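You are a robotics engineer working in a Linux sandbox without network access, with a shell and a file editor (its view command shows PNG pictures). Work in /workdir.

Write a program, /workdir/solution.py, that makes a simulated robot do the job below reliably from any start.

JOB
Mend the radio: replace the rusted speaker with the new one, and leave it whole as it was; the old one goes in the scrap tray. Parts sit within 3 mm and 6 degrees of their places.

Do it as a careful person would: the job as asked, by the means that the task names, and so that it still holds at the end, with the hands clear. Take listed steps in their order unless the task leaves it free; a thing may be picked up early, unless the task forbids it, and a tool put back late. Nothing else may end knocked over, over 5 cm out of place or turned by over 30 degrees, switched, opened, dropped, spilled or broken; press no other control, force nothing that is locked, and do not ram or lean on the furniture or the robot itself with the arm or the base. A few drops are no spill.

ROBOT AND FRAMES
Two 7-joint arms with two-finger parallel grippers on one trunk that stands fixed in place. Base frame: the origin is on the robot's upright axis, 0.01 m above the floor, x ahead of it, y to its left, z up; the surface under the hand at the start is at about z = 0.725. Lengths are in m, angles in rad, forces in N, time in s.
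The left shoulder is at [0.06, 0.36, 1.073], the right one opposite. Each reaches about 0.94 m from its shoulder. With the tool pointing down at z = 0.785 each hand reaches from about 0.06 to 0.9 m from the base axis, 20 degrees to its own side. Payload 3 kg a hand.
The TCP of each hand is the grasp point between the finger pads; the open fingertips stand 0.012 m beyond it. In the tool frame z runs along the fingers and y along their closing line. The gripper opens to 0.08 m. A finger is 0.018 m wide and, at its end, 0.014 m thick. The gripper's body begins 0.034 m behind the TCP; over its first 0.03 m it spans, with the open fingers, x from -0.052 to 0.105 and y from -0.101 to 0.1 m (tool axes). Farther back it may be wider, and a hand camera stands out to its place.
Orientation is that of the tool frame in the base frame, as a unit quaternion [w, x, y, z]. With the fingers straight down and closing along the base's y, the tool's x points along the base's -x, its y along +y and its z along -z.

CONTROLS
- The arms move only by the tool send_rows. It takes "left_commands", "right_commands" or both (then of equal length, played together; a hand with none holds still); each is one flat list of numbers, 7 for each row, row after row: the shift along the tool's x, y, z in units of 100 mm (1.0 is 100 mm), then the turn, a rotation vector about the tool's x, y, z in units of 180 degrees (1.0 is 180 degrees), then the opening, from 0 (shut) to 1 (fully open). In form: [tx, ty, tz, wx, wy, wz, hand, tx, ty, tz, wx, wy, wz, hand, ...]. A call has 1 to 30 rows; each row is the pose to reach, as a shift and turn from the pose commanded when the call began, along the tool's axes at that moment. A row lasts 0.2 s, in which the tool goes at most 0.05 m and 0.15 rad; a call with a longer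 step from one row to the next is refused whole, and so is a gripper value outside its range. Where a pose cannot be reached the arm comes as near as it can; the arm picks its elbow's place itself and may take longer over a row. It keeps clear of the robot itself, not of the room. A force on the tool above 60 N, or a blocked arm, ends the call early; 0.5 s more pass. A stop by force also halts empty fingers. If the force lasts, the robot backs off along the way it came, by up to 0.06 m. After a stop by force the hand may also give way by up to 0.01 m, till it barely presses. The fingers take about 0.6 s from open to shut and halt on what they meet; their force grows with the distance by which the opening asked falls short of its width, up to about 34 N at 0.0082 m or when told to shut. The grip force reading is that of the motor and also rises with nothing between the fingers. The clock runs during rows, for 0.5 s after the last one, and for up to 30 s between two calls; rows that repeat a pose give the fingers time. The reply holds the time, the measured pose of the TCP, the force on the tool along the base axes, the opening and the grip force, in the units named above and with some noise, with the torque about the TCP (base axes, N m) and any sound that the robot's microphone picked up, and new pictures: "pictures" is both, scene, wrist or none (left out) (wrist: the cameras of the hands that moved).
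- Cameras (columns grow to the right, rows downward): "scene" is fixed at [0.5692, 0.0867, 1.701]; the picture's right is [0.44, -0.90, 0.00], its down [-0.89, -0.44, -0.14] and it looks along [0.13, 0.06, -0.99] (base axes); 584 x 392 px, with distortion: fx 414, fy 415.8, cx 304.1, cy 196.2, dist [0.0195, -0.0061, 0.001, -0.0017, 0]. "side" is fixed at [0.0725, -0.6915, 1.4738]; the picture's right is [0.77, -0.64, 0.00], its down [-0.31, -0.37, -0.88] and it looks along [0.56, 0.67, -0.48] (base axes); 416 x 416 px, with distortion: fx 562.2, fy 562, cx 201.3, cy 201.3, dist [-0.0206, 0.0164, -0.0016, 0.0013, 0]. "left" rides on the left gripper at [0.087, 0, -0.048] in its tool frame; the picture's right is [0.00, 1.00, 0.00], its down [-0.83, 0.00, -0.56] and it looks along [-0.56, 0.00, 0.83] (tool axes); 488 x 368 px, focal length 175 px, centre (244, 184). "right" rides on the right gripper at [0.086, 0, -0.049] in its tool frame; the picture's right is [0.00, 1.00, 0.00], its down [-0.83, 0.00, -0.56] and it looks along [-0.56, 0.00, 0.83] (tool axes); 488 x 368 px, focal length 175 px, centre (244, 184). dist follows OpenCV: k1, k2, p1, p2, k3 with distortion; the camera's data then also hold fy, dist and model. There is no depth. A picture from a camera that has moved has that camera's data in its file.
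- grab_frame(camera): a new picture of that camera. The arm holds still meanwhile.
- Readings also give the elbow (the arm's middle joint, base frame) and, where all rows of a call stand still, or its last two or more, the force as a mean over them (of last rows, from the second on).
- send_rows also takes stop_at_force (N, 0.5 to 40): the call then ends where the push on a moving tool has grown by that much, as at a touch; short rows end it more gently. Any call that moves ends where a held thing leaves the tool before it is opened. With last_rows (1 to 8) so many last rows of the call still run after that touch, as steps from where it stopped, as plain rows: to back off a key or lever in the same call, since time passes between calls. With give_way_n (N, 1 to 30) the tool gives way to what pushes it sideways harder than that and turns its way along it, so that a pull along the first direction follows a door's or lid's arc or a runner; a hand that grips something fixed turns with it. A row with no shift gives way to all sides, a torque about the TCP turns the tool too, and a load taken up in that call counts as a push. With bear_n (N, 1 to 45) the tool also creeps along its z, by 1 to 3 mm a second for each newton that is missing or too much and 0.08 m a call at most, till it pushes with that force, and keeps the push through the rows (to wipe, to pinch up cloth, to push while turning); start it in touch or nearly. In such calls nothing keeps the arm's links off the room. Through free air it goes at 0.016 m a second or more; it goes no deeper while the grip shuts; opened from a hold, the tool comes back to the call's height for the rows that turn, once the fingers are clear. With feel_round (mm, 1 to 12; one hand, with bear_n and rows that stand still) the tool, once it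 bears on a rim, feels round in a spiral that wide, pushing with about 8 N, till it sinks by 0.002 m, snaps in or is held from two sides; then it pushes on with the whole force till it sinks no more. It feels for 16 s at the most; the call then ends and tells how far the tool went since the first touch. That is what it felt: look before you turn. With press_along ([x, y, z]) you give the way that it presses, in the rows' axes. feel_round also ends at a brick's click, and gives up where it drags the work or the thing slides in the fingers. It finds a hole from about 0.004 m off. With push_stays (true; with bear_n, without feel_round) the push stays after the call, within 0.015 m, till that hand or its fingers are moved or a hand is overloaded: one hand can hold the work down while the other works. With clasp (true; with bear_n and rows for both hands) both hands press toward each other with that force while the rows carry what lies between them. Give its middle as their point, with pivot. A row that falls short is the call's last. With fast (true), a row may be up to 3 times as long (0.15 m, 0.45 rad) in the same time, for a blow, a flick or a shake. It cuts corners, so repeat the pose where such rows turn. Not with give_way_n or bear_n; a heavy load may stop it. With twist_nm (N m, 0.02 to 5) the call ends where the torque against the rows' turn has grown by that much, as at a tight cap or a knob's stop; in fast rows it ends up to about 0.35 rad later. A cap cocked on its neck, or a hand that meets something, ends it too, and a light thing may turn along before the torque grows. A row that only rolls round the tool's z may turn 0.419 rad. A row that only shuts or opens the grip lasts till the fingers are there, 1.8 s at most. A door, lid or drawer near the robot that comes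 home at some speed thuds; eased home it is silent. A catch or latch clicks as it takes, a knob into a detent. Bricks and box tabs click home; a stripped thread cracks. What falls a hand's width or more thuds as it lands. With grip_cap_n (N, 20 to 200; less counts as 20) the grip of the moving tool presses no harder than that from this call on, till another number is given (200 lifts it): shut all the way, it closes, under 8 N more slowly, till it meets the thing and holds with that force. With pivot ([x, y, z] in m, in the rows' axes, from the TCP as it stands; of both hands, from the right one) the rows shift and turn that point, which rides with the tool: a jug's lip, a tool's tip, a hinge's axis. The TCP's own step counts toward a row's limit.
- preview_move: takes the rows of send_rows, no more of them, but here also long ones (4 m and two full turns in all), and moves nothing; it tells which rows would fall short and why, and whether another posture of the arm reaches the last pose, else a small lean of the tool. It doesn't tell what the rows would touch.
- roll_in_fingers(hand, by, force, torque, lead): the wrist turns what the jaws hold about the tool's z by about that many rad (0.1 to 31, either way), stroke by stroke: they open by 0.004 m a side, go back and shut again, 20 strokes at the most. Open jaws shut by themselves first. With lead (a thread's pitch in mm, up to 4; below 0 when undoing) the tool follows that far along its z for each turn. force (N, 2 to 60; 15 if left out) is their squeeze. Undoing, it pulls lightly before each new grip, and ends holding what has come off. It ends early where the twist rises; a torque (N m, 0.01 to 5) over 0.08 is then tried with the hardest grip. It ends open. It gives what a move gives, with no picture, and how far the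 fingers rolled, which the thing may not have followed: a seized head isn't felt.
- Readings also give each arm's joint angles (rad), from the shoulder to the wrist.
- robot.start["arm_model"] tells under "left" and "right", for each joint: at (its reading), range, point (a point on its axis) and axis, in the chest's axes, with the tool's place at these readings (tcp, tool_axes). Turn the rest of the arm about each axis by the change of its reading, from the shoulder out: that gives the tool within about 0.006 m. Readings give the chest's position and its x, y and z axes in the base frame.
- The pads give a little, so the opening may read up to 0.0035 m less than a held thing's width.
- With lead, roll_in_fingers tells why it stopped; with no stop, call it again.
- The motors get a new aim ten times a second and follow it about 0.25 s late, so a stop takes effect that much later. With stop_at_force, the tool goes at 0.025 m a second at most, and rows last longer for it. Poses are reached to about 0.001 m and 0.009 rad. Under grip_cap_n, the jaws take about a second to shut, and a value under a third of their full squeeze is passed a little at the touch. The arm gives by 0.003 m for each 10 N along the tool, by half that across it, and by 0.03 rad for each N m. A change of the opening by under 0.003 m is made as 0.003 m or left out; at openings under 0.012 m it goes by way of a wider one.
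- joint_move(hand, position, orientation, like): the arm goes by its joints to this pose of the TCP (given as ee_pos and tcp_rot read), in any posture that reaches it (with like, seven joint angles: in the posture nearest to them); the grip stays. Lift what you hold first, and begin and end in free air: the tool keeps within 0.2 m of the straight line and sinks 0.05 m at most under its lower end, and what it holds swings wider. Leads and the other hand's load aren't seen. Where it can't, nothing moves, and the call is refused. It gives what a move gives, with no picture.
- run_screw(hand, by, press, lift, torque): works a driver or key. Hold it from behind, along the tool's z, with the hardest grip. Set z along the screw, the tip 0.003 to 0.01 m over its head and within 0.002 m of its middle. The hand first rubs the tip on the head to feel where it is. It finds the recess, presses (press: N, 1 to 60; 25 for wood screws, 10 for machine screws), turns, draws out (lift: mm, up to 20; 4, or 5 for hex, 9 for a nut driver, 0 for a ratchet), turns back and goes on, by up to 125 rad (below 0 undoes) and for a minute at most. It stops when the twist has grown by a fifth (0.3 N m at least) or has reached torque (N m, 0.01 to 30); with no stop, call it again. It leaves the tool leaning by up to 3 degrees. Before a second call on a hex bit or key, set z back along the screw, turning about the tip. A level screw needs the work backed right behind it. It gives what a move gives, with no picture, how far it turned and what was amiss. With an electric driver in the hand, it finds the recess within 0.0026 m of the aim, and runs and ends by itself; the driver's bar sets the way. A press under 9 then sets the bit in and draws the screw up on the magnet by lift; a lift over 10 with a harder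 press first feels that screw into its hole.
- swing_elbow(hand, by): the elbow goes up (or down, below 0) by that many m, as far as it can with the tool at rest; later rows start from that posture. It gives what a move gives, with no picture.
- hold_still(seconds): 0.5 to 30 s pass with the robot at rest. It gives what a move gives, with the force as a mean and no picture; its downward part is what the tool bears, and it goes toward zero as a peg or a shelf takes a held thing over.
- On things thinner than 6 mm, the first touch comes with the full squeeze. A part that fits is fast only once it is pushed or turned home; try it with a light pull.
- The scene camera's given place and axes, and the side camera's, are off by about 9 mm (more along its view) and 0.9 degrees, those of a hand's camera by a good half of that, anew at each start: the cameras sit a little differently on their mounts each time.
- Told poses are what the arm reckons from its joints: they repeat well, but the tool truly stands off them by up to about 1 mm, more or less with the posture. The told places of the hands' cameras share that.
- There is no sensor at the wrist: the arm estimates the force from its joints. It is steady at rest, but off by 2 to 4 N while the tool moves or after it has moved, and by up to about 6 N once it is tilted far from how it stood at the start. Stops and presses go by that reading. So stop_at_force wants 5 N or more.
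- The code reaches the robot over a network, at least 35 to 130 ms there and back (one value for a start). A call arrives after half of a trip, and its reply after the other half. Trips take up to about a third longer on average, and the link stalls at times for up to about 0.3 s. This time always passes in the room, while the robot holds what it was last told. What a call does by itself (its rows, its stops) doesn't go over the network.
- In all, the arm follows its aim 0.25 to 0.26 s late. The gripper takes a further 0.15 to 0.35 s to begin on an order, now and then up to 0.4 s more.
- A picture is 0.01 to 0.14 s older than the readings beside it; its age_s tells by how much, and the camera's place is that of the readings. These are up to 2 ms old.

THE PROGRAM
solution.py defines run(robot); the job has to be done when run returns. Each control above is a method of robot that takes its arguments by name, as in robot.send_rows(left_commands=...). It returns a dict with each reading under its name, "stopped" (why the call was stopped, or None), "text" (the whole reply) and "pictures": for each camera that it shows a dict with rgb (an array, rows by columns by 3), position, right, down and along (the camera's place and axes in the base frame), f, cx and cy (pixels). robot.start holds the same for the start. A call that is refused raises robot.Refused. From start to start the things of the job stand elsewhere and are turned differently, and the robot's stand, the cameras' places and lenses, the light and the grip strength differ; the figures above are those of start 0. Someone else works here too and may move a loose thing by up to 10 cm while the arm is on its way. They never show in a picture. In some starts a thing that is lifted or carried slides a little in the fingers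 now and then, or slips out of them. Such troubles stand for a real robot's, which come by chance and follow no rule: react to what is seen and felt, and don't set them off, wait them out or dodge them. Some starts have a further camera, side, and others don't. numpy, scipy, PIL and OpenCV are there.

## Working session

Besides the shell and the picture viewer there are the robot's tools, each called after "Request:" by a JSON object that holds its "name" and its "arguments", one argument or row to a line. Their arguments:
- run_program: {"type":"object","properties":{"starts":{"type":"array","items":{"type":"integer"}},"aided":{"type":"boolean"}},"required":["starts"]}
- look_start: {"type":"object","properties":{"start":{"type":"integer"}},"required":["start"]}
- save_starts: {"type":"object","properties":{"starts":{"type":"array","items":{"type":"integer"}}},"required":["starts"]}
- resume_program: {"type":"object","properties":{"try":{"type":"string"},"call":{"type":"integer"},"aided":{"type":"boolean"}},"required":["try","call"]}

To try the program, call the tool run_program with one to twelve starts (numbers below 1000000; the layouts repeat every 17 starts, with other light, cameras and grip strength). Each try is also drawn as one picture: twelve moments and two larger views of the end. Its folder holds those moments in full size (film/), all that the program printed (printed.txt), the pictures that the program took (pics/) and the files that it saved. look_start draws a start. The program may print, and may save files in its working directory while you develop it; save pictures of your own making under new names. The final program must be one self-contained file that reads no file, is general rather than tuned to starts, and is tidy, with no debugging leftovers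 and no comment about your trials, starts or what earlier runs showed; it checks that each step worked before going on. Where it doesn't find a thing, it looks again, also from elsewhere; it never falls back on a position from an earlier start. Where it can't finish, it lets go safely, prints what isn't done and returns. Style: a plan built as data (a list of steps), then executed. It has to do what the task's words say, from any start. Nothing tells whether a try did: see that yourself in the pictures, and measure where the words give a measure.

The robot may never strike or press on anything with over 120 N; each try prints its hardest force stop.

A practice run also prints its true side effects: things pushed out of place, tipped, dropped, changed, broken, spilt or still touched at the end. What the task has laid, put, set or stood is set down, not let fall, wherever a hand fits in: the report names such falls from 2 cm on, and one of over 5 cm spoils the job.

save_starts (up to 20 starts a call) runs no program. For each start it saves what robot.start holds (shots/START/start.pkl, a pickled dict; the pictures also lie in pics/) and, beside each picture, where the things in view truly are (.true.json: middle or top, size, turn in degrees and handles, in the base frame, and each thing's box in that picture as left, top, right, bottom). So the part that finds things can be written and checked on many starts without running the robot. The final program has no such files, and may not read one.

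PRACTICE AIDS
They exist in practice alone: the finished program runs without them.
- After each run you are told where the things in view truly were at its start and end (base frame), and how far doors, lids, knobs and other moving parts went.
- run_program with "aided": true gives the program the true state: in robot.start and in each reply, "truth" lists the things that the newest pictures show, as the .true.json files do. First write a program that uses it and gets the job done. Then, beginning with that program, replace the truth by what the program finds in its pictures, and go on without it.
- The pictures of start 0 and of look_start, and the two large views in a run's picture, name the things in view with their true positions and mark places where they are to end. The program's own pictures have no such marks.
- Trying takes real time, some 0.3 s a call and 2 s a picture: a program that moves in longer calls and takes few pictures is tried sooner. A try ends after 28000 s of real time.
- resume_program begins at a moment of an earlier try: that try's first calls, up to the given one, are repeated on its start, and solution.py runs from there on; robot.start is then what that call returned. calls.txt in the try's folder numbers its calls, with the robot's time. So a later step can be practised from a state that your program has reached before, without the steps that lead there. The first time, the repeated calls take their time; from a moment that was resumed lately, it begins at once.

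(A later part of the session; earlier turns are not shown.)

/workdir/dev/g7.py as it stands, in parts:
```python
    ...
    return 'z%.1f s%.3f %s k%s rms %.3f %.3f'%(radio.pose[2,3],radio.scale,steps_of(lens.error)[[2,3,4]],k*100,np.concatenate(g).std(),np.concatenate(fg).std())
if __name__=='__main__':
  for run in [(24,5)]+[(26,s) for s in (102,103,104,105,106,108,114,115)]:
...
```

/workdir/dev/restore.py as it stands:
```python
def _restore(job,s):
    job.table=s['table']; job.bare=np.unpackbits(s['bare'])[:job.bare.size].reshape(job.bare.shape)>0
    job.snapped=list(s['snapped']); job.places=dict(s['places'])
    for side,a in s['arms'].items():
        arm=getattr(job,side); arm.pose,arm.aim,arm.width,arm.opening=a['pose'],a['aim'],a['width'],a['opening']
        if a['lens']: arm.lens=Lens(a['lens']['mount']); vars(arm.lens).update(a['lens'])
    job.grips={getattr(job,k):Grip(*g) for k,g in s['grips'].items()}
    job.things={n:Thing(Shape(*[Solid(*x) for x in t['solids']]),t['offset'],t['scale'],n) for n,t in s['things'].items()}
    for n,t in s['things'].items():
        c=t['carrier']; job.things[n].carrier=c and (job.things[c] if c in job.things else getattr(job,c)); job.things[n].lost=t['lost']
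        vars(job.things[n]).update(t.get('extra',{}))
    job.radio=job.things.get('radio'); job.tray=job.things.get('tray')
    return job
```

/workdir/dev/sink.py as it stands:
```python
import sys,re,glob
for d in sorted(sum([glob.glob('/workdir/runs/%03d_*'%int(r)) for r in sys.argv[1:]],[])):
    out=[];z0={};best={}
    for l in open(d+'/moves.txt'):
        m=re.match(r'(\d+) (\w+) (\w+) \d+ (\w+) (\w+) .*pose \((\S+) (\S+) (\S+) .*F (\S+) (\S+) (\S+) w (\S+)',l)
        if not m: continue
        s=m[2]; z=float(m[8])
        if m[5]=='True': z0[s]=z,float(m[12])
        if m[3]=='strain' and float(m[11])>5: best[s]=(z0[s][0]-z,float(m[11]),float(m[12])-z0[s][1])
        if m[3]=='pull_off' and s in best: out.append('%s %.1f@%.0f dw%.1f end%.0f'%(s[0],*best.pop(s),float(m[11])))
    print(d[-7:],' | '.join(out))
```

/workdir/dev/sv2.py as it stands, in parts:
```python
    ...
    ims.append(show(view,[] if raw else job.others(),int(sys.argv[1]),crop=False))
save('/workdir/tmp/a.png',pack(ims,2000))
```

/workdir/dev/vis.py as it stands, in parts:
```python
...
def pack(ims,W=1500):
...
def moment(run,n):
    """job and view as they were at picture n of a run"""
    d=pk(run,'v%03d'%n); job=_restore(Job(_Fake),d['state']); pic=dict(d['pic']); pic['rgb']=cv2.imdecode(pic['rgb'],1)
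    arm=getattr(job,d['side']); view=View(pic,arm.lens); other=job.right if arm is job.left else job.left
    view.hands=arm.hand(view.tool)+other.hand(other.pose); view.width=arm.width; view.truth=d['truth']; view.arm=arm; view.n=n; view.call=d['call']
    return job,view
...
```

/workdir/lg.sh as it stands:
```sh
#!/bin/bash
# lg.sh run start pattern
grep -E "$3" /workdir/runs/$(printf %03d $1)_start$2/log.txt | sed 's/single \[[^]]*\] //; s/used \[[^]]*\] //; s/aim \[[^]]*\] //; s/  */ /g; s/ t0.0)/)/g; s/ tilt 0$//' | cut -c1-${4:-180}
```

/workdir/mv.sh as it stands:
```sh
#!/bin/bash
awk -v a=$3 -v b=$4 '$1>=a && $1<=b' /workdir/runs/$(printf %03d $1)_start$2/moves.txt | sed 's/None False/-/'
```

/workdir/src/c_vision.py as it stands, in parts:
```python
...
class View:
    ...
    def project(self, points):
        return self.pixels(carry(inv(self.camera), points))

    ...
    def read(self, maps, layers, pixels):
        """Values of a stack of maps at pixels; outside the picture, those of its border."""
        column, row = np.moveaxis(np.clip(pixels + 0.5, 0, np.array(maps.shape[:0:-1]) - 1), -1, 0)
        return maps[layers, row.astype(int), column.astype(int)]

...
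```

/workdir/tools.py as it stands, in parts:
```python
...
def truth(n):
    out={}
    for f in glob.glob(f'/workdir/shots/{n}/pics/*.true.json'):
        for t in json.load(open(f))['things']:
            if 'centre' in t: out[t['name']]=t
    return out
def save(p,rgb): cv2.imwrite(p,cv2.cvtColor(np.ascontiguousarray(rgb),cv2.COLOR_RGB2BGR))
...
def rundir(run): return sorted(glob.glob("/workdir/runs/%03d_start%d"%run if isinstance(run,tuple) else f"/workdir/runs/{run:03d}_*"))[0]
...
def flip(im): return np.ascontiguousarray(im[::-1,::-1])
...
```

Request:
{"name": "run_program", "arguments": {
  "starts": [114,120,121,128,129,134],
  "aided": true
}}

```text
start 114: the program ran to its end; ended at 152 s after 93 calls; force stops 0; side effects: none; picture: runs/030_start114/film.png
truly, at the start (base frame, m): new speaker middle [0.651, 0.037, 0.742], turned -125.0 degrees; radio chassis middle [0.79, 0.207, 0.787], turned -92.0 degrees; flat battery pack middle [0.789, 0.181, 0.789], turned -92.0 degrees; belt clip middle [0.791, 0.245, 0.805], turned -92.0 degrees; scrap tray top [0.698, 0.431, 0.739], turned -92.0 degrees; log book middle [0.599, -0.277, 0.744], turned -88.0 degrees; scrap tray middle [0.698, 0.431, 0.746], turned -92.0 degrees
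truly, at the end (base frame, m): new speaker middle [0.644, 0.328, 0.742], turned -125.0 degrees; radio chassis middle [0.701, 0.155, 0.789], turned -93.0 degrees; flat battery pack middle [0.698, 0.129, 0.791], turned -93.0 degrees; belt clip middle [0.695, 0.193, 0.805], turned -93.0 degrees; scrap tray top [0.698, 0.431, 0.739], turned -92.0 degrees; scrap tray middle [0.698, 0.431, 0.746], turned -92.0 degrees; log book middle [0.599, -0.277, 0.744], turned -88.0 degrees; yellow t-shirt middle [0.784, -0.412, 0.74], its own corners (two of the hem, then the upper outer ends) [[1.004, -0.14, 0.737], [0.988, -0.638, 0.737], [0.648, -0.775, 0.738], [0.941, -0.12, 0.738]], the middle of its top edge [0.915, -0.504, 0.741], 61% lying open; radio housing middle [0.708, 0.211, 0.777], turned -93.0 degrees
[47] radio to work place: stopped in row 6 (left hand): the held thing left the tool; the commanded pose is now the measured one
[63] radio to work place: the radio is not to be seen
[77] radio to work place: the radio is not to be seen
[91] radio to work place: the radio is not to be seen
[93] Not done: radio to work place, measure again, drop clip, drop battery, drop chassis, drop can, drop board, drop ring, drop old speaker, drop new speak
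calls 93 pics 34 sim 152 real 125

start 120: the program ran to its end; ended at 433 s after 267 calls; force stops 0; side effects: mend case was pushed out of place; picture: runs/030_start120/film.png
truly, at the start (base frame, m): new speaker middle [0.667, 0.008, 0.735], turned -93.0 degrees; radio chassis middle [0.81, 0.151, 0.775], turned -96.0 degrees; flat battery pack middle [0.808, 0.129, 0.776], turned -96.0 degrees; belt clip middle [0.813, 0.184, 0.79], turned -96.0 degrees; scrap tray top [0.733, 0.38, 0.733], turned -96.0 degrees; scrap tray middle [0.733, 0.38, 0.741], turned -96.0 degrees; radio housing middle [0.814, 0.2, 0.764], turned -96.0 degrees
truly, at the end (base frame, m): new speaker middle [0.707, 0.089, 0.75], turned -139.0 degrees; speaker retainer middle [0.696, 0.131, 0.741], turned -95.0 degrees; circuit board middle [0.807, 0.382, 0.734], turned -92.0 degrees; shield can middle [0.689, 0.213, 0.734], turned 103.0 degrees; radio chassis middle [0.814, 0.161, 0.746], turned -95.0 degrees; flat battery pack middle [0.622, -0.183, 0.737], turned -140.0 degrees; belt clip middle [0.632, 0.296, 0.735], turned 45.0 degrees; rusted speaker middle [0.701, 0.095, 0.738], turned -148.0 degrees; scrap tray top [0.732, 0.38, 0.733], turned -96.0 degrees; radio housing middle [0.703, 0.139, 0.756], turned -96.0 degrees; log book middle [0.587, -0.319, 0.738], turned -92.0 degrees; scrap tray middle [0.732, 0.38, 0.741], turned -96.0 degrees; yellow t-shirt middle [0.763, -0.466, 0.734], its own corners (two of the hem, then the upper outer ends) [[1.001, -0.209, 0.731], [0.951, -0.705, 0.731], [0.603, -0.819, 0.732], [0.94, -0.185, 0.732]], the middle of its top edge [0.888, -0.566, 0.735], 61% lying open; radio service leaflet middle [1.058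, 0.224, 0.867], turned -80.0 degrees
[88] DROP clip 25 0
[117] drop battery: the right hand fell short of its aim
[143] DROP battery 32 0
[175] DROP chassis 36 0
[192] DROP can 41 180
[209] DROP board 46 0
[229] DROP ring 51 0
[248] DROP old speaker 56 180
[267] DROP new speaker 61 0
[267] The radio is mended.
calls 267 pics 61 sim 433 real 348

start 121: the program ran to its end; ended at 432 s after 267 calls; force stops 0; side effects: mend case was pushed out of place; picture: runs/030_start121/film.png
truly, at the start (base frame, m): new speaker middle [0.824, -0.043, 0.743], turned -110.0 degrees; radio chassis middle [0.807, 0.122, 0.784], turned -99.0 degrees; flat battery pack middle [0.803, 0.099, 0.786], turned -99.0 degrees; belt clip middle [0.812, 0.156, 0.8], turned -99.0 degrees; scrap tray top [0.742, 0.355, 0.74], turned -99.0 degrees; scrap tray middle [0.742, 0.355, 0.747], turned -99.0 degrees; log book middle [0.558, -0.335, 0.745], turned -95.0 degrees
truly, at the end (base frame, m): new speaker middle [0.684, 0.067, 0.749], turned -110.0 degrees; speaker retainer middle [0.694, 0.148, 0.749], turned -102.0 degrees; circuit board middle [0.835, 0.487, 0.741], turned -87.0 degrees; shield can middle [0.651, 0.243, 0.742], turned -100.0 degrees; radio chassis middle [0.807, 0.121, 0.754], turned -100.0 degrees; flat battery pack middle [0.703, -0.037, 0.744], turned -101.0 degrees; belt clip middle [0.698, 0.351, 0.756], turned 171.0 degrees; rusted speaker middle [0.7, 0.148, 0.76], turned -99.0 degrees; scrap tray top [0.742, 0.355, 0.74], turned -99.0 degrees; radio housing middle [0.703, 0.158, 0.765], turned -99.0 degrees; log book middle [0.558, -0.335, 0.745], turned -95.0 degrees; scrap tray middle [0.742, 0.355, 0.747], turned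 -99.0 degrees; yellow t-shirt middle [0.725, -0.492, 0.741], its own corners (two of the hem, then the upper outer ends) [[0.977, -0.249, 0.738], [0.899, -0.741, 0.738], [0.545, -0.835, 0.739], [0.917, -0.221, 0.739]], the middle of its top edge [0.844, -0.599, 0.742], 61% lying open; radio service leaflet middle [1.051, 0.115, 0.876], turned -97.0 degrees
[102] DROP clip 25 169
[131] DROP battery 29 0
[167] DROP chassis 33 0
[187] DROP can 38 0
[207] DROP board 43 0
[230] DROP ring 48 0
[249] DROP old speaker 53 0
[267] DROP new speaker 58 0
[267] The radio is mended.
calls 267 pics 58 sim 432 real 357

start 128: the program ran to its end; ended at 464 s after 283 calls; force stops 0; side effects: mend case was pushed out of place; mend old was dropped, not set down; picture: runs/030_start128/film.png
truly, at the start (base frame, m): new speaker middle [0.715, -0.094, 0.747], turned -84.0 degrees; radio chassis middle [0.816, 0.146, 0.79], turned -98.0 degrees; flat battery pack middle [0.813, 0.122, 0.791], turned -98.0 degrees; belt clip middle [0.821, 0.181, 0.806], turned -98.0 degrees; scrap tray top [0.746, 0.377, 0.745], turned -98.0 degrees; log book middle [0.578, -0.316, 0.75], turned -94.0 degrees; scrap tray middle [0.746, 0.377, 0.753], turned -98.0 degrees
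truly, at the end (base frame, m): new speaker middle [0.7, 0.064, 0.756], turned -67.0 degrees; speaker retainer middle [0.703, 0.138, 0.754], turned -92.0 degrees; circuit board middle [0.817, 0.459, 0.758], turned -73.0 degrees; shield can middle [0.766, 0.251, 0.758], turned -6.0 degrees; radio chassis middle [0.807, 0.162, 0.769], turned -119.0 degrees; flat battery pack middle [0.695, -0.102, 0.749], turned -99.0 degrees; belt clip middle [0.676, 0.279, 0.744], turned -55.0 degrees; rusted speaker middle [0.707, 0.103, 0.75], turned -142.0 degrees; scrap tray top [0.746, 0.377, 0.745], turned -97.0 degrees; radio housing middle [0.709, 0.148, 0.77], turned -97.0 degrees; log book middle [0.578, -0.316, 0.75], turned -94.0 degrees; scrap tray middle [0.746, 0.377, 0.753], turned -97.0 degrees; radio service leaflet middle [1.029, 0.214, 0.866], turned -81.0 degrees; yellow t-shirt middle [0.749, -0.469, 0.746], its own corners (two of the hem, then the upper outer ends) [[0.995, -0.221, 0.743], [0.929, -0.714, 0.743], [0.577, -0.817, 0.744], [0.934, -0.194, 0.744]], the middle of its top edge [0.87, -0.574, 0.747], 61% lying open
[98] DROP clip 25 175
[140] DROP battery 29 0
[179] DROP chassis 33 12
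[200] DROP can 38 90
[222] DROP board 43 26
[243] DROP ring 48 0
[263] DROP old speaker 53 166
[283] DROP new speaker 58 17
[283] The radio is mended.
calls 283 pics 58 sim 464 real 380

start 129: the program ran to its end; ended at 429 s after 269 calls; force stops 0; side effects: mend case was pushed out of place; picture: runs/030_start129/film.png
truly, at the start (base frame, m): new speaker middle [0.637, 0.04, 0.731], turned -89.0 degrees; radio chassis middle [0.79, 0.221, 0.772], turned -93.0 degrees; flat battery pack middle [0.789, 0.198, 0.774], turned -93.0 degrees; belt clip middle [0.792, 0.254, 0.788], turned -93.0 degrees; scrap tray top [0.701, 0.445, 0.729], turned -93.0 degrees; scrap tray middle [0.701, 0.445, 0.737], turned -93.0 degrees; log book middle [0.592, -0.26, 0.735], turned -89.0 degrees
truly, at the end (base frame, m): new speaker middle [0.666, 0.128, 0.739], turned 18.0 degrees; speaker retainer middle [0.673, 0.166, 0.738], turned -108.0 degrees; circuit board middle [0.735, 0.476, 0.753], turned -115.0 degrees; shield can middle [0.708, 0.284, 0.731], turned -177.0 degrees; radio chassis middle [0.799, 0.064, 0.739], turned -98.0 degrees; flat battery pack middle [0.66, -0.082, 0.733], turned -120.0 degrees; belt clip middle [0.856, 0.316, 0.731], turned -103.0 degrees; rusted speaker middle [0.686, 0.093, 0.734], turned -35.0 degrees; scrap tray top [0.701, 0.446, 0.729], turned -93.0 degrees; radio housing middle [0.681, 0.169, 0.753], turned -94.0 degrees; log book middle [0.592, -0.26, 0.735], turned -89.0 degrees; radio service leaflet middle [1.013, 0.22, 0.866], turned -81.0 degrees; scrap tray middle [0.701, 0.446, 0.737], turned -93.0 degrees; yellow t-shirt middle [0.775, -0.398, 0.73], its own corners (two of the hem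, then the upper outer ends) [[0.999, -0.13, 0.727], [0.975, -0.627, 0.728], [0.632, -0.758, 0.73], [0.936, -0.108, 0.729]], the middle of its top edge [0.904, -0.492, 0.731], 61% lying open
[93] DROP clip 25 180
[134] DROP battery 29 0
[172] DROP chassis 33 4
[191] DROP can 38 180
[211] DROP board 43 0
[231] DROP ring 48 177
[249] DROP old speaker 53 180
[269] DROP new speaker 58 138
[269] The radio is mended.
calls 269 pics 58 sim 429 real 377

start 134: the program ran to its end; ended at 433 s after 276 calls; force stops 0; side effects: mend case was pushed out of place; picture: runs/030_start134/film.png
truly, at the start (base frame, m): new speaker middle [0.735, -0.078, 0.741], turned -118.0 degrees; radio chassis middle [0.815, 0.149, 0.781], turned -96.0 degrees; flat battery pack middle [0.813, 0.126, 0.783], turned -96.0 degrees; belt clip middle [0.819, 0.183, 0.797], turned -96.0 degrees; scrap tray top [0.739, 0.379, 0.738], turned -96.0 degrees; scrap tray middle [0.739, 0.379, 0.745], turned -96.0 degrees; log book middle [0.589, -0.319, 0.743], turned -92.0 degrees; radio housing middle [0.819, 0.199, 0.77], turned -96.0 degrees
truly, at the end (base frame, m): new speaker middle [0.7, 0.087, 0.746], turned -123.0 degrees; speaker retainer middle [0.696, 0.13, 0.76], turned -98.0 degrees; circuit board middle [0.778, 0.411, 0.76], turned -97.0 degrees; shield can middle [0.606, 0.246, 0.748], turned -92.0 degrees; radio chassis middle [0.811, 0.175, 0.76], turned -85.0 degrees; flat battery pack middle [0.684, -0.104, 0.742], turned -98.0 degrees; belt clip middle [0.859, 0.281, 0.74], turned -20.0 degrees; rusted speaker middle [0.743, -0.007, 0.741], turned 49.0 degrees; scrap tray top [0.739, 0.379, 0.738], turned -96.0 degrees; radio housing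 middle [0.711, 0.138, 0.762], turned -97.0 degrees; log book middle [0.589, -0.319, 0.743], turned -92.0 degrees; scrap tray middle [0.739, 0.379, 0.745], turned -96.0 degrees; yellow t-shirt middle [0.764, -0.468, 0.739], its own corners (two of the hem, then the upper outer ends) [[1.003, -0.213, 0.736], [0.95, -0.708, 0.736], [0.601, -0.82, 0.737], [0.942, -0.188, 0.737]], the middle of its top edge [0.888, -0.569, 0.74], 61% lying open
[93] DROP clip 25 0
[134] DROP battery 29 0
[177] DROP chassis 33 13
[198] DROP can 38 90
[216] DROP board 43 0
[238] DROP ring 48 58
[258] DROP old speaker 53 0
[276] DROP new speaker 58 165
[276] The radio is mended.
calls 276 pics 58 sim 433 real 360
```

```bash
cd /workdir && cat tmp/h1.txt; python3 dev/sink.py 30; ./mv.sh 30 120 108 121 | cut -c1-140;  ./lg.sh 30 120 text 400 | head -5; cat > dev/drops.py <<'E'
from vis import *
import re
TN={'radio':'radio housing','clip':'belt clip','battery':'flat battery pack','chassis':'radio chassis','can':'shield can','board':'circuit board','ring':'retainer','old speaker':'d speaker','new speaker':'new speaker','tray':'scrap tray'}
def true_of(view,name):
    t=[x for k,x in view.truth.items() if k.endswith(TN[name])]; return t[0] if t else None
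DROPS=[((30,s),name,int(n)) for s in (120,121,128,129,134) for name,n in re.findall(r'DROP ([a-z ]+) (\d+) ',open(rundir((30,s))+'/log.txt').read())]
if __name__=='__main__':
    ims=[]
    for run,name,n in DROPS:
        t=true_of(moment(run,n-1)[1],name)
        if t['tilt']<10: continue
        row=[]
        for k in (n-2,n-1,n):
            job,v=moment(run,k); c=v.project(np.array([t['centre']])*1000)[0]
            r=36 if name in('can','ring','old speaker','new speaker') else 72
            im=cv2.getRectSubPix(v.rgb,(2*r,2*r),tuple(map(float,c))); row.append(flip(cv2.resize((255*np.clip(im/230,0,1)**.75).astype(np.uint8),(160,160),interpolation=cv2.INTER_CUBIC)))
        im=np.hstack(row); cv2.putText(im,'%d %s %d'%(run[1],name,t['tilt']),(2,12),0,.45,(255,255,0),1); ims.append(im)
    save('/workdir/tmp/a.png',pack(ims,1950))
E
cd dev; python3 drops.py
```

```text
battery 11 true lowest 0.27/0.05(105 v109) 1.41/0.53(102 v33) 1.54/0.63(105 v111) 1.64/0.68(105 v33) 1.65/0.74(105 v107) 1.70/0.73(105 v115) 
     false 33 highest 1.19/0.37(105 v115) 1.20/0.40(105 v115) 1.20/0.46(108 v28) 1.34/0.51(105 v116)
board 8 true lowest 1.62/0.72(108 v69) 1.65/0.72(108 v42) 1.69/0.81(105 v51) 1.69/0.81(105 v78) 1.72/0.86(115 v69) 1.73/0.86(115 v47) 
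     false 24 highest 0.87/0.40(102 v69) 0.89/0.43(115 v47) 1.05/0.43(115 v69) 1.21/0.49(115 v69)
can 8 true lowest 1.60/0.79(115 v42) 1.64/0.84(115 v74) 1.66/0.81(108 v74) 1.72/0.88(108 v37) 1.76/0.95(105 v42) 1.77/0.95(105 v83) 
     false 24 highest 0.69/0.27(115 v42) 0.73/0.73(102 v74) 0.80/0.28(115 v42) 0.87/0.37(105 v42)
chassis 8 true lowest 1.70/0.97(105 v37) 1.81/0.95(105 v88) 1.82/0.96(115 v37) 1.84/0.94(108 v32) 1.86/0.96(102 v37) 1.86/0.97(102 v79) 
     false 23 highest 1.15/0.58(115 v37) 1.22/0.48(115 v79) 1.28/0.49(115 v79) 1.46/0.69(105 v37)
clip 7 true lowest 1.68/0.93(108 v24) 1.68/0.97(102 v29) 1.69/0.95(105 v29) 1.72/0.94(115 v29) 1.89/0.96(105 v121) 1.91/0.96(115 v89) 
     false 20 highest 1.00/0.47(102 v29) 1.03/0.40(105 v121) 1.14/0.50(115 v29) 1.27/0.61(105 v29)
new speaker 11 true lowest 1.60/0.92(105 v16) 1.70/0.95(102 v16) 1.76/0.95(115 v59) 1.76/0.98(115 v16) 1.77/0.98(102 v59) 1.78/0.95(105 v67) 
     false 33 highest 0.99/0.36(115 v59) 1.03/0.41(105 v63) 1.05/0.36(105 v68) 1.47/0.94(105 v68)
old speaker 4 true lowest 1.24/0.74(108 v53) 1.45/0.57(105 v62) 1.61/0.66(115 v58) 1.63/0.64(102 v58) 
     false 12 highest 0.33/0.07(102 v58) 0.64/0.10(108 v53) 0.70/0.14(108 v53) 0.75/0.12(108 v53)
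radio 105 true lowest 0.99/0.19(108 v94) 1.00/0.17(108 v101) 1.01/0.18(108 v87) 1.09/0.45(105 v91) 1.11/0.49(105 v98) 1.15/0.52(105 v105) 
     false 314 highest 1.23/0.55(102 v88) 1.27/0.57(105 v72) 1.28/0.47(108 v62) 1.49/0.60(105 v87)
ring 8 true lowest 1.87/0.97(105 v56) 1.89/0.94(108 v64) 1.89/0.97(108 v47) 1.92/0.98(105 v73) 1.94/0.96(115 v52) 1.94/0.98(115 v64) 
     false 24 highest 0.91/0.40(102 v64) 0.92/0.26(108 v47) 1.05/0.66(102 v52) 1.05/0.70(115 v64)
tart114 
tart120 r 0.8@12 dw0.0 end-1 | l 0.3@34 dw0.0 end4 | r 1.1@19 dw0.0 end-1
tart121 r 1.4@28 dw0.0 end0 | l 0.2@20 dw0.0 end2 | r 1.7@33 dw0.0 end1
tart128 r 1.8@30 dw0.0 end-3 | l 0.2@42 dw0.0 end-0 | r 1.7@30 dw0.1 end-4
tart129 r 1.3@20 dw0.2 end-0 | l 0.3@47 dw0.0 end1 | r 2.3@41 dw0.0 end2
tart134 r 0.7@12 dw0.3 end-5 | l 0.2@40 dw0.0 end-2 | r 2.6@39 dw0.0 end-3
108 right strain 2 - aim (701.0 91.9 790.0 y84.9 t35.1) pose (700.2 91.1 788.3 y85.0 t35.0) F 2 0 -2.4 w 51.8
109 right pull_off 1 - aim (699.8 90.9 788.3 y85.1 t34.9) pose (699.6 89.6 787.1 y85.0 t35.0) F 1 0 -2.3 w 51.8
110 left pull_off 9 - aim (702.6 122.2 823.0 y-95.0 t40.0) pose (702.4 122.7 822.8 y-95.1 t39.8) F 1 0 3.6 w 0.0
111 left stand_by 11 - aim (480.0 400.0 949.5 y-45.0 t0.0) pose (480.1 400.7 950.2 y-45.1 t0.3) F 0 1 2.9 w 0.0
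112 right rise 7 - aim (699.8 90.9 816.5 y85.1 t34.9) pose (700.0 90.8 815.4 y85.1 t34.8) F 1 -0 -1.4 w 51.8
113 right travel 8 - aim (673.1 -28.0 820.3 y85.0 t34.9) pose (673.6 -28.9 819.2 y84.9 t35.0) F 1 1 -2.2 w 51.8
114 right rise 1 - aim (673.1 -28.0 860.3 y85.0 t34.9) pose (673.4 -28.5 858.9 y84.9 t35.0) F 1 0 -1.7 w 51.8
115 right _tumble 11 - aim (673.1 -28.0 860.3 y85.0 t49.8) pose (672.1 -29.5 859.4 y85.1 t49.5) F -0 -0 -0.4 w 51.8
116 right open_to 2 - aim (673.1 -28.0 860.3 y85.0 t49.8) pose (672.3 -29.8 859.9 y85.1 t49.5) F 0 -1 0.6 w 79.8
118 left rise 1 - aim (480.0 400.0 949.5 y-45.0 t0.0) pose (480.1 400.1 950.5 y-45.3 t0.1) F 1 2 2.2 w 0.0
119 right rise 1 - aim (672.3 -29.8 869.5 y85.1 t49.5) pose (672.4 -30.0 869.5 y85.1 t49.5) F -0 -0 1.5 w 79.8
120 right stand_by 11 - aim (480.0 -400.0 949.5 y45.0 t0.0) pose (480.9 -400.3 951.4 y45.2 t0.3) F -1 -1 0.3 w 79.8
121 left travel 14 - aim (660.3 -52.4 906.7 y-0.0 t16.0) pose (659.6 -52.6 905.9 y-0.0 t16.2) F 2 0 0.2 w 80.1
 73 text: ['heard: pop']
 108 text: ['heard: pop']
 116 text: ['heard: thud']
 117 text: ['right hand out of reach, approached as far as the arm can: row 1 (row 1: the arm is stretched; short by 0.039 m and 0.0 rad)']
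 160 text: ['heard: pop']
```

View /workdir/tmp/a.png

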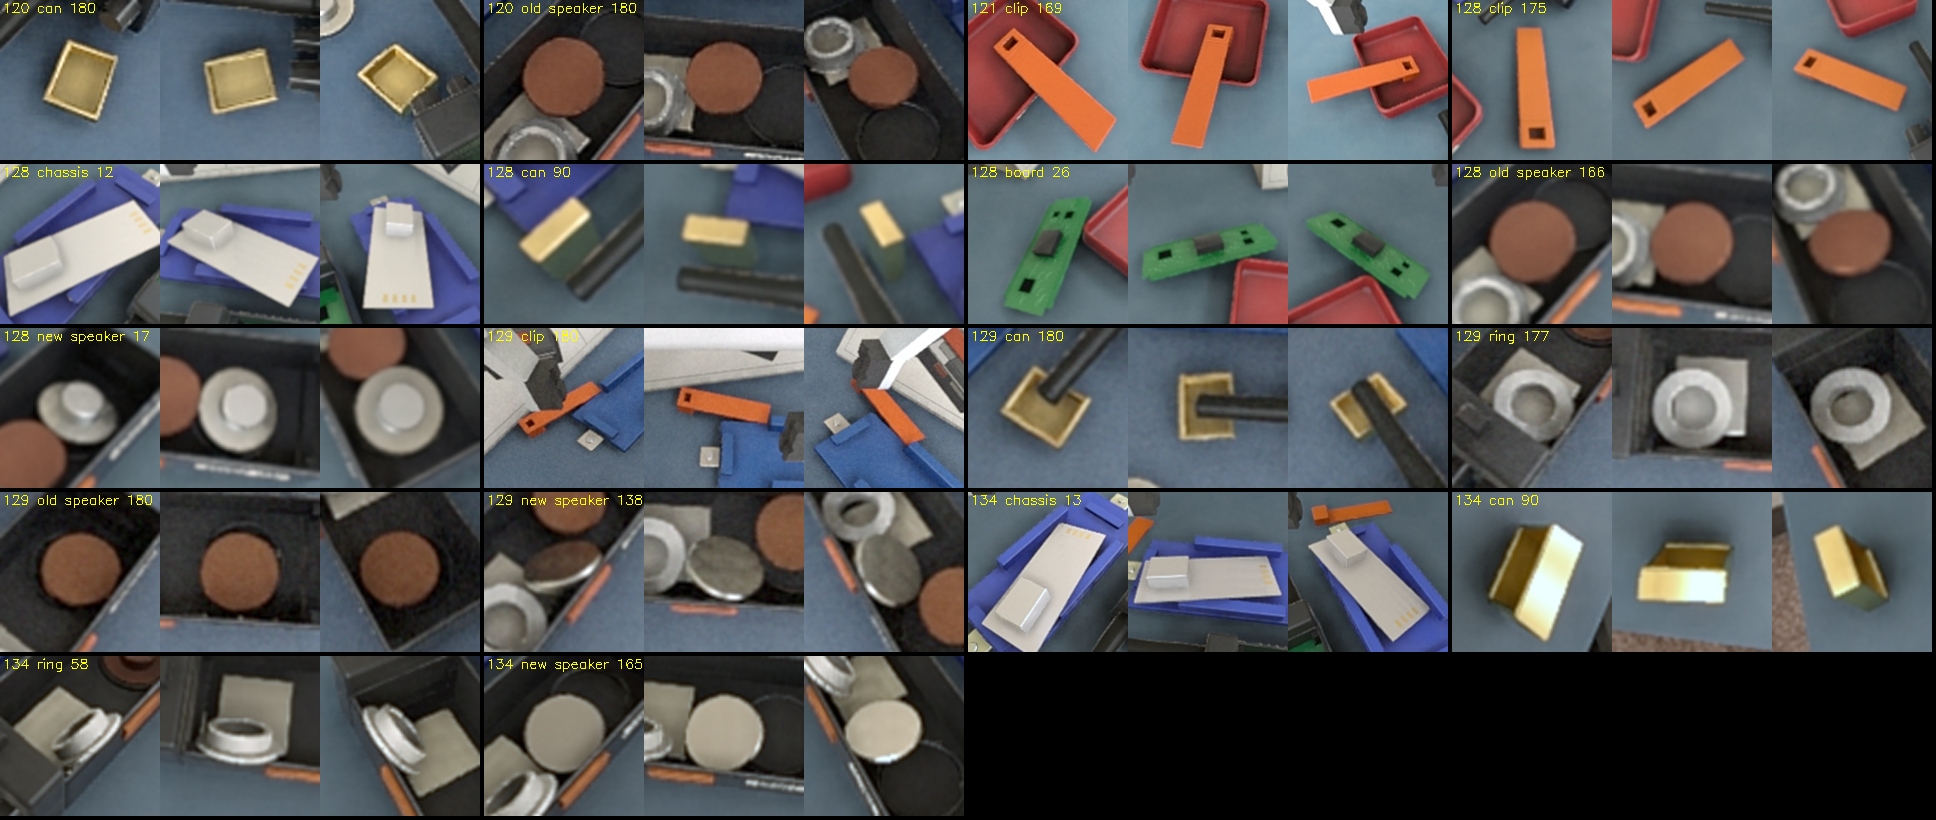

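```bash
cd /workdir; ls; wc -l src/*.py; cat src/a_geom.py src/b_shapes.py
```

```text
__pycache__
bak
dev
lg.sh
mk.sh
mkdev.sh
mv.sh
pics
runs
shots
solution.py
src
start0
tmp
tools.py
  189 src/a_geom.py
   80 src/b_shapes.py
  271 src/c_vision.py
  105 src/d_arm.py
  314 src/e_bench.py
  484 src/f_job.py
 1443 total
import itertools
from collections import Counter, namedtuple
from functools import cached_property

import cv2
import numpy as np
from numpy.linalg import inv, norm
from scipy.spatial.transform import Rotation


# ---------------------------------------------------------------- geometry

def motion(steps):
    """Poses for shifts and rotation vectors, given as [..., 6]."""
    steps = np.asarray(steps, float)
    poses = np.zeros(steps.shape[:-1] + (4, 4))
    poses[..., :3, :3] = Rotation.from_rotvec(steps[..., 3:], degrees=True).as_matrix()
    poses[..., :3, 3] = steps[..., :3]
    poses[..., 3, 3] = 1
    return poses


def steps_of(pose):
    turn = Rotation.from_matrix(pose[:3, :3]).as_rotvec(degrees=True)
    return np.concatenate([pose[:3, 3], turn])


def at(x=0, y=0, z=0, yaw=0):
    return motion([x, y, z, 0, 0, yaw])


def raised(pose, height):
    return at(z=height) @ pose


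def between(first, last, share):
    return first @ motion(share * steps_of(inv(first) @ last))


def level(pose, z):
    return at(*pose[:2, 3], z, yaw_of(pose))


def apart(first, last):
    """The distance and the angle between two poses."""
    steps = steps_of(inv(first) @ last)
    return norm(steps[:3]), norm(steps[3:])


def yaw_of(pose):
    return np.degrees(np.arctan2(-pose[0, 1], pose[1, 1]))


def tilt_of(pose):
    return np.degrees(np.arccos(np.clip(pose[2, 2], -1, 1)))


def wrap(angle, period=360):
    return (angle + period / 2) % period - period / 2


def carry(pose, points):
    return points @ np.swapaxes(pose[..., :3, :3], -1, -2) + pose[..., None, :3, 3]


def unit(vectors):
    return vectors / (norm(vectors, axis=-1, keepdims=True) + 1e-9)


def pointing_down(yaw=0, lean=0):
    """The tool's orientation; with a lean the wrist tips over toward the camera's side."""
    return at(yaw=yaw) @ motion([0, 0, 0, 0, 180 - lean, 0])


# ---------------------------------------------------------------- shapes

Solid = namedtuple('Solid', 'low high colour bevel round')
MIRRORING = ('silver', 'rust')  # of a thin metal plate, only the top face stands out


def box(x, y, z, colour, bevel=0.0):
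    """A block; an extent is a (from, to) pair or a half width."""
    spans = np.array([(-e, e) if np.isscalar(e) else e for e in (x, y, z)], float)
    return Solid(spans[:, 0], spans[:, 1], colour, bevel, False)


def drum(radius, z, colour, bevel=0.0):
    return box(radius, radius, z, colour, bevel)._replace(round=True)


def corners_of(block):
    return np.array(list(itertools.product(*zip(block.low, block.high))))


def edges_of(solid, spacing=2.5):
    """Points along a solid's edges, each with the normals of the two faces that meet there."""
    ends = {-1: solid.low, 1: solid.high}
    axes = np.eye(3)
    if solid.round:
        radius = solid.high[0]
        for angle in np.linspace(0, 2 * np.pi, int(9 * radius / spacing), endpoint=False):
            out = np.array([np.cos(angle), np.sin(angle), 0])
            for side, end in ends.items():
                yield radius * out + end[2] * axes[2], out, side * axes[2]
        return
    for along, side_a, side_b in itertools.product(range(3), ends, ends):
        a, b = (along + 1) % 3, (along + 2) % 3
        first, last = solid.low[along] + solid.bevel + 1, solid.high[along] - solid.bevel - 1
        for place in np.linspace(first, last, max(0, int((last - first) / spacing + 1))):
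            point = place * axes[along] + ends[side_a][a] * axes[a] + ends[side_b][b] * axes[b]
            yield point, side_a * axes[a], side_b * axes[b]


def enter(solid, origin, rays):
    """How far along each ray a solid begins, and through which axis's face."""
    rays = np.where(np.abs(rays) < 1e-9, 1e-9, rays)
    ends = np.stack([(solid.low - origin) / rays, (solid.high - origin) / rays])
    near, far = ends.min(0), ends.max(0)
    if solid.round:
        a, b = (rays[:, :2] ** 2).sum(1), rays[:, :2] @ origin[:2]
        square = b * b - a * (origin[:2] @ origin[:2] - solid.high[0] ** 2)
        half = np.sign(square) * np.sqrt(np.abs(square))
        near[:, :2], far[:, :2] = ((-b - half) / a)[:, None], ((-b + half) / a)[:, None]
    start = near.max(1)
    return np.where((start < far.min(1)) & (start > 0), start, np.inf), near.argmax(1)


class Shape:
    def __init__(self, *solids):
        self.solids = solids
        rows = [(corner, a, b, [solid.bevel]) for solid in solids for corner, a, b in edges_of(solid)
                if solid.colour not in MIRRORING or solid.high[2] - solid.low[2] > 5 or a[2] + b[2] > 0]
        self.corner, self.face_a, self.face_b, self.bevel = map(np.array, zip(*rows))
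        self.low = np.min([solid.low for solid in solids], 0)
        self.high = np.max([solid.high for solid in solids], 0)
        self.colour, self.round = solids[0].colour, solids[0].round
        self.symmetric = all(np.allclose(solid.low[:2], -solid.high[:2]) for solid in solids)


class Thing:
    """A shape that lies in the room, or rides on a carrier: an arm or another thing."""

    def __init__(self, shape, pose, scale=1.0, name=''):
        self.shape, self.offset, self.scale, self.name = shape, pose, scale, name
        self.carrier = None
        self.lost = self.slid = False
        self.sightings = []  # since it was last touched

    @property
    def pose(self):
        return self.carrier.pose @ self.offset if self.carrier else self.offset

    @property
    def frame(self):
        return self.pose @ np.diag([self.scale] * 3 + [1])

    @property
    def points(self):
        return carry(self.frame, self.shape.corner[::3])

    def put(self, pose, carrier=None):
        self.carrier = carrier
        self.offset = inv(carrier.pose) @ pose if carrier else pose

    def touch(self):
        """Forgets the earlier pictures of it and of what it lies in."""
        self.sightings = []
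        if isinstance(self.carrier, Thing):
            self.carrier.touch()

    def moved_to(self, pose):
        return Thing(self.shape, pose, self.scale, self.name)


def cast(eye, rays, things):
    """For each ray from the eye: how far off it meets a thing, and that face's colour and axis."""
    reach = np.full(len(rays), 1e6)
    colour = np.full(len(rays), 'table', dtype='U8')
    face = np.full(len(rays), 2)
    for thing in things:
        back = inv(thing.frame)
        origin, local = back[:3, :3] @ eye + back[:3, 3], rays @ back[:3, :3].T
        for solid in thing.shape.solids:
            start, axis = enter(solid, origin, local)
            nearer = start < reach
            reach[nearer], colour[nearer], face[nearer] = start[nearer], solid.colour, axis[nearer]
    return reach, colour, face


# The radio's frame: x across it, y toward the antenna, z up from under the middle of its cavity.
# These are its proportions; its size is measured.
HOUSING = Shape(
    box(30.5, 70.5, (0.5, 3), 'black'),
    box((-31.6, -30), (-71.4, 73), (0, 38.4), 'black', 1.2),
    box((30, 31.6), (-71.4, 73), (0, 38.4), 'black', 1.2),
    box(31.6, (-71.4, -70), (0, 38.4), 'black', 1.2),
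    box(31.7, (69.7, 91.3), (0, 51.8), 'black', 3),
    box(5.8, (76.7, 84.6), (51.8, 59), 'black', 0.6),
    box((12.5, 24.7), (103, 178), (20.6, 32.8), 'black', 6),
    box((-34.4, -31), (-0.1, 30), (24.6, 34.3), 'orange', 0.7),
    box(19.9, (18.3, 56), (6.4, 8.4), 'silver'),
    box((-31.7, -31.6), (-56.8, -15.5), (23.7, 33.2), 'silver'))
CLIP = Shape(
    box(13.05, (-55.7, 35.5), (0, 2.8), 'orange', 0.5),
    box(13.1, (35.5, 55.7), (0, 11.8), 'orange', 1))
BATTERY = Shape(box(29.1, 44, (0, 17.3), 'grey', 3.1))
CHASSIS = Shape(
    box(29.15, 68.8, (0, 3), 'silver', 0.4),
    box(14, (20.2, 57.2), (1, 20), 'silver', 1.5))
CAN = Shape(box(13.8, 16.9, (0, 10.8), 'brass'))
BOARD = Shape(
    box(28.4, 61, (0, 2), 'green'),
    box(22.4, 68.2, (0, 2), 'green'),
    box(11.15, 14.3, (1, 10.7), 'black', 0.8))
RING = Shape(
    drum(20.4, (0, 1.8), 'silver', 0.3),
    drum(15.05, (1.8, 9.6), 'silver', 0.3),
    drum(11.7, (9.55, 9.65), 'any'))
NEW_SPEAKER, OLD_SPEAKER = (Shape(drum(20.3, (0, 4), colour), drum(11, (4, 12.5), colour))
                            for colour in ('silver', 'rust'))
HOLDER = Shape(
    box(45.1, 107.3, (-8, 0), 'blue', 1),
    box((-44.5, -32.9), 50.4, (0, 13.9), 'blue', 1),
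    box((32.9, 44.5), 50.4, (0, 13.9), 'blue', 1),
    box(25.3, (-84.5, -72.4), (0, 6.1), 'blue', 1),
    box(25.3, (92.4, 104.8), (0, 6.1), 'blue', 1))

# One finger in the tool's frame, y counted from its pad: what it hides, and its sharp edges.
FINGER = Shape(
    box(10, (-1, 15.5), (-8, 10), 'hand'),
    box(10, (7, 22), (-15, -5), 'hand'),
    box(10, (10, 28), (-23, -14), 'hand'),
    box(12, (6, 32), (-40, -22), 'hand'))
PALM = Shape(box(18, 100, (-70, -35), 'hand'))
FINGER_EDGES = [
    ((9, 9.1, -5), (9, 9.1, 7.5)), ((9, 14, -5), (9, 14, 7.5)), ((9, 1, 9), (9, 13, 9)),
    ((-9, 1, -5.9), (-9, 7, -5.9)), ((-7, 8.4, -5.9), (7, 8.4, -5.9)),
    ((9, 16.4, -8), (9, 25.1, -21)), ((-9, 8.6, -8), (-9, 15.35, -21))]
FINGER_WHITE = [(11.5, -3), (11.5, 0), (11.5, 3), (11.5, 6), (15, -10), (18, -14), (20, -17)]
CAMERA_PLACE, CAMERA_ELEVATION = np.array([87, 0, -48]), 56

TABLE_HEIGHT = 733  # a first guess
TRAY_FLOOR, TRAY_RIM, HOLDER_FLOOR = 4, 22, 8
LEDGE_DISTANCE = 32.2  # from the speaker's middle
LOOKOUTS = np.array([(740, 600), (750, 420), (750, 240), (740, 60), (700, -120)])

# y: where along the thing; floor: the height on it that the fingertips stay above; yaw: the tool's.
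Grip = namedtuple('Grip', 'y floor width yaw lean', defaults=(0,))
# A snap fit is pulled by one hand's grip while the other's fingers, so far apart, hold the radio down.
Hold = namedtuple('Hold', 'puller pull down')
# home: y and z in the radio; entry: how far above that its guides begin;
# grips: the first is the one to fit it with; base: the part that it fits over.
Part = namedtuple('Part', 'shape home entry grips hold base', defaults=(None, None))

RADIO_GRIP = Grip(42, 23, 64, -90)
PARTS = {
    'clip': Part(CLIP, (35.3, 52), 7, [Grip(45.6, 3, 20.2, 0), Grip(45.6, 2, 26.2, -90)],
                 Hold('left', Grip(46, 1, 26.2, -90, 34), Grip(38, 38.4, 40, 90, 27))),
    'battery': Part(BATTERY, (-24.6, 34.7), 17, [Grip(0, 5, 58, -90)],
                    Hold('right', Grip(28, 5, 58, 90, 35), Grip(35, 51.8, 0, -90, 40))),
    'chassis': Part(CHASSIS, (0, 31.8), 7, [Grip(33, 7.2, 28, -90), Grip(38.7, 5, 37, 0)],
                    Hold('left', Grip(49, 7, 28, -90, 34), Grip(13, 38.4, 40, 90, 36))),
    'can': Part(CAN, (0, 19), 9, [Grip(0, 2.5, 33.8, 0), Grip(0, 1, 27.6, -90)], base='board'),
    'board': Part(BOARD, (0, 17), 22, [Grip(0, 3, 28.2, 0), Grip(0, 3, 22.3, -90)]),
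    'ring': Part(RING, (-31.3, 7), 9, [Grip(0, 1.8, 30, 0)], base='new speaker'),
    'old speaker': Part(OLD_SPEAKER, (-31.3, 3), 5, [Grip(0, 4, 21.7, 0)]),
    'new speaker': Part(NEW_SPEAKER, (-31.3, 3), 5, [Grip(0, 4, 21.7, 0)]),
}
```

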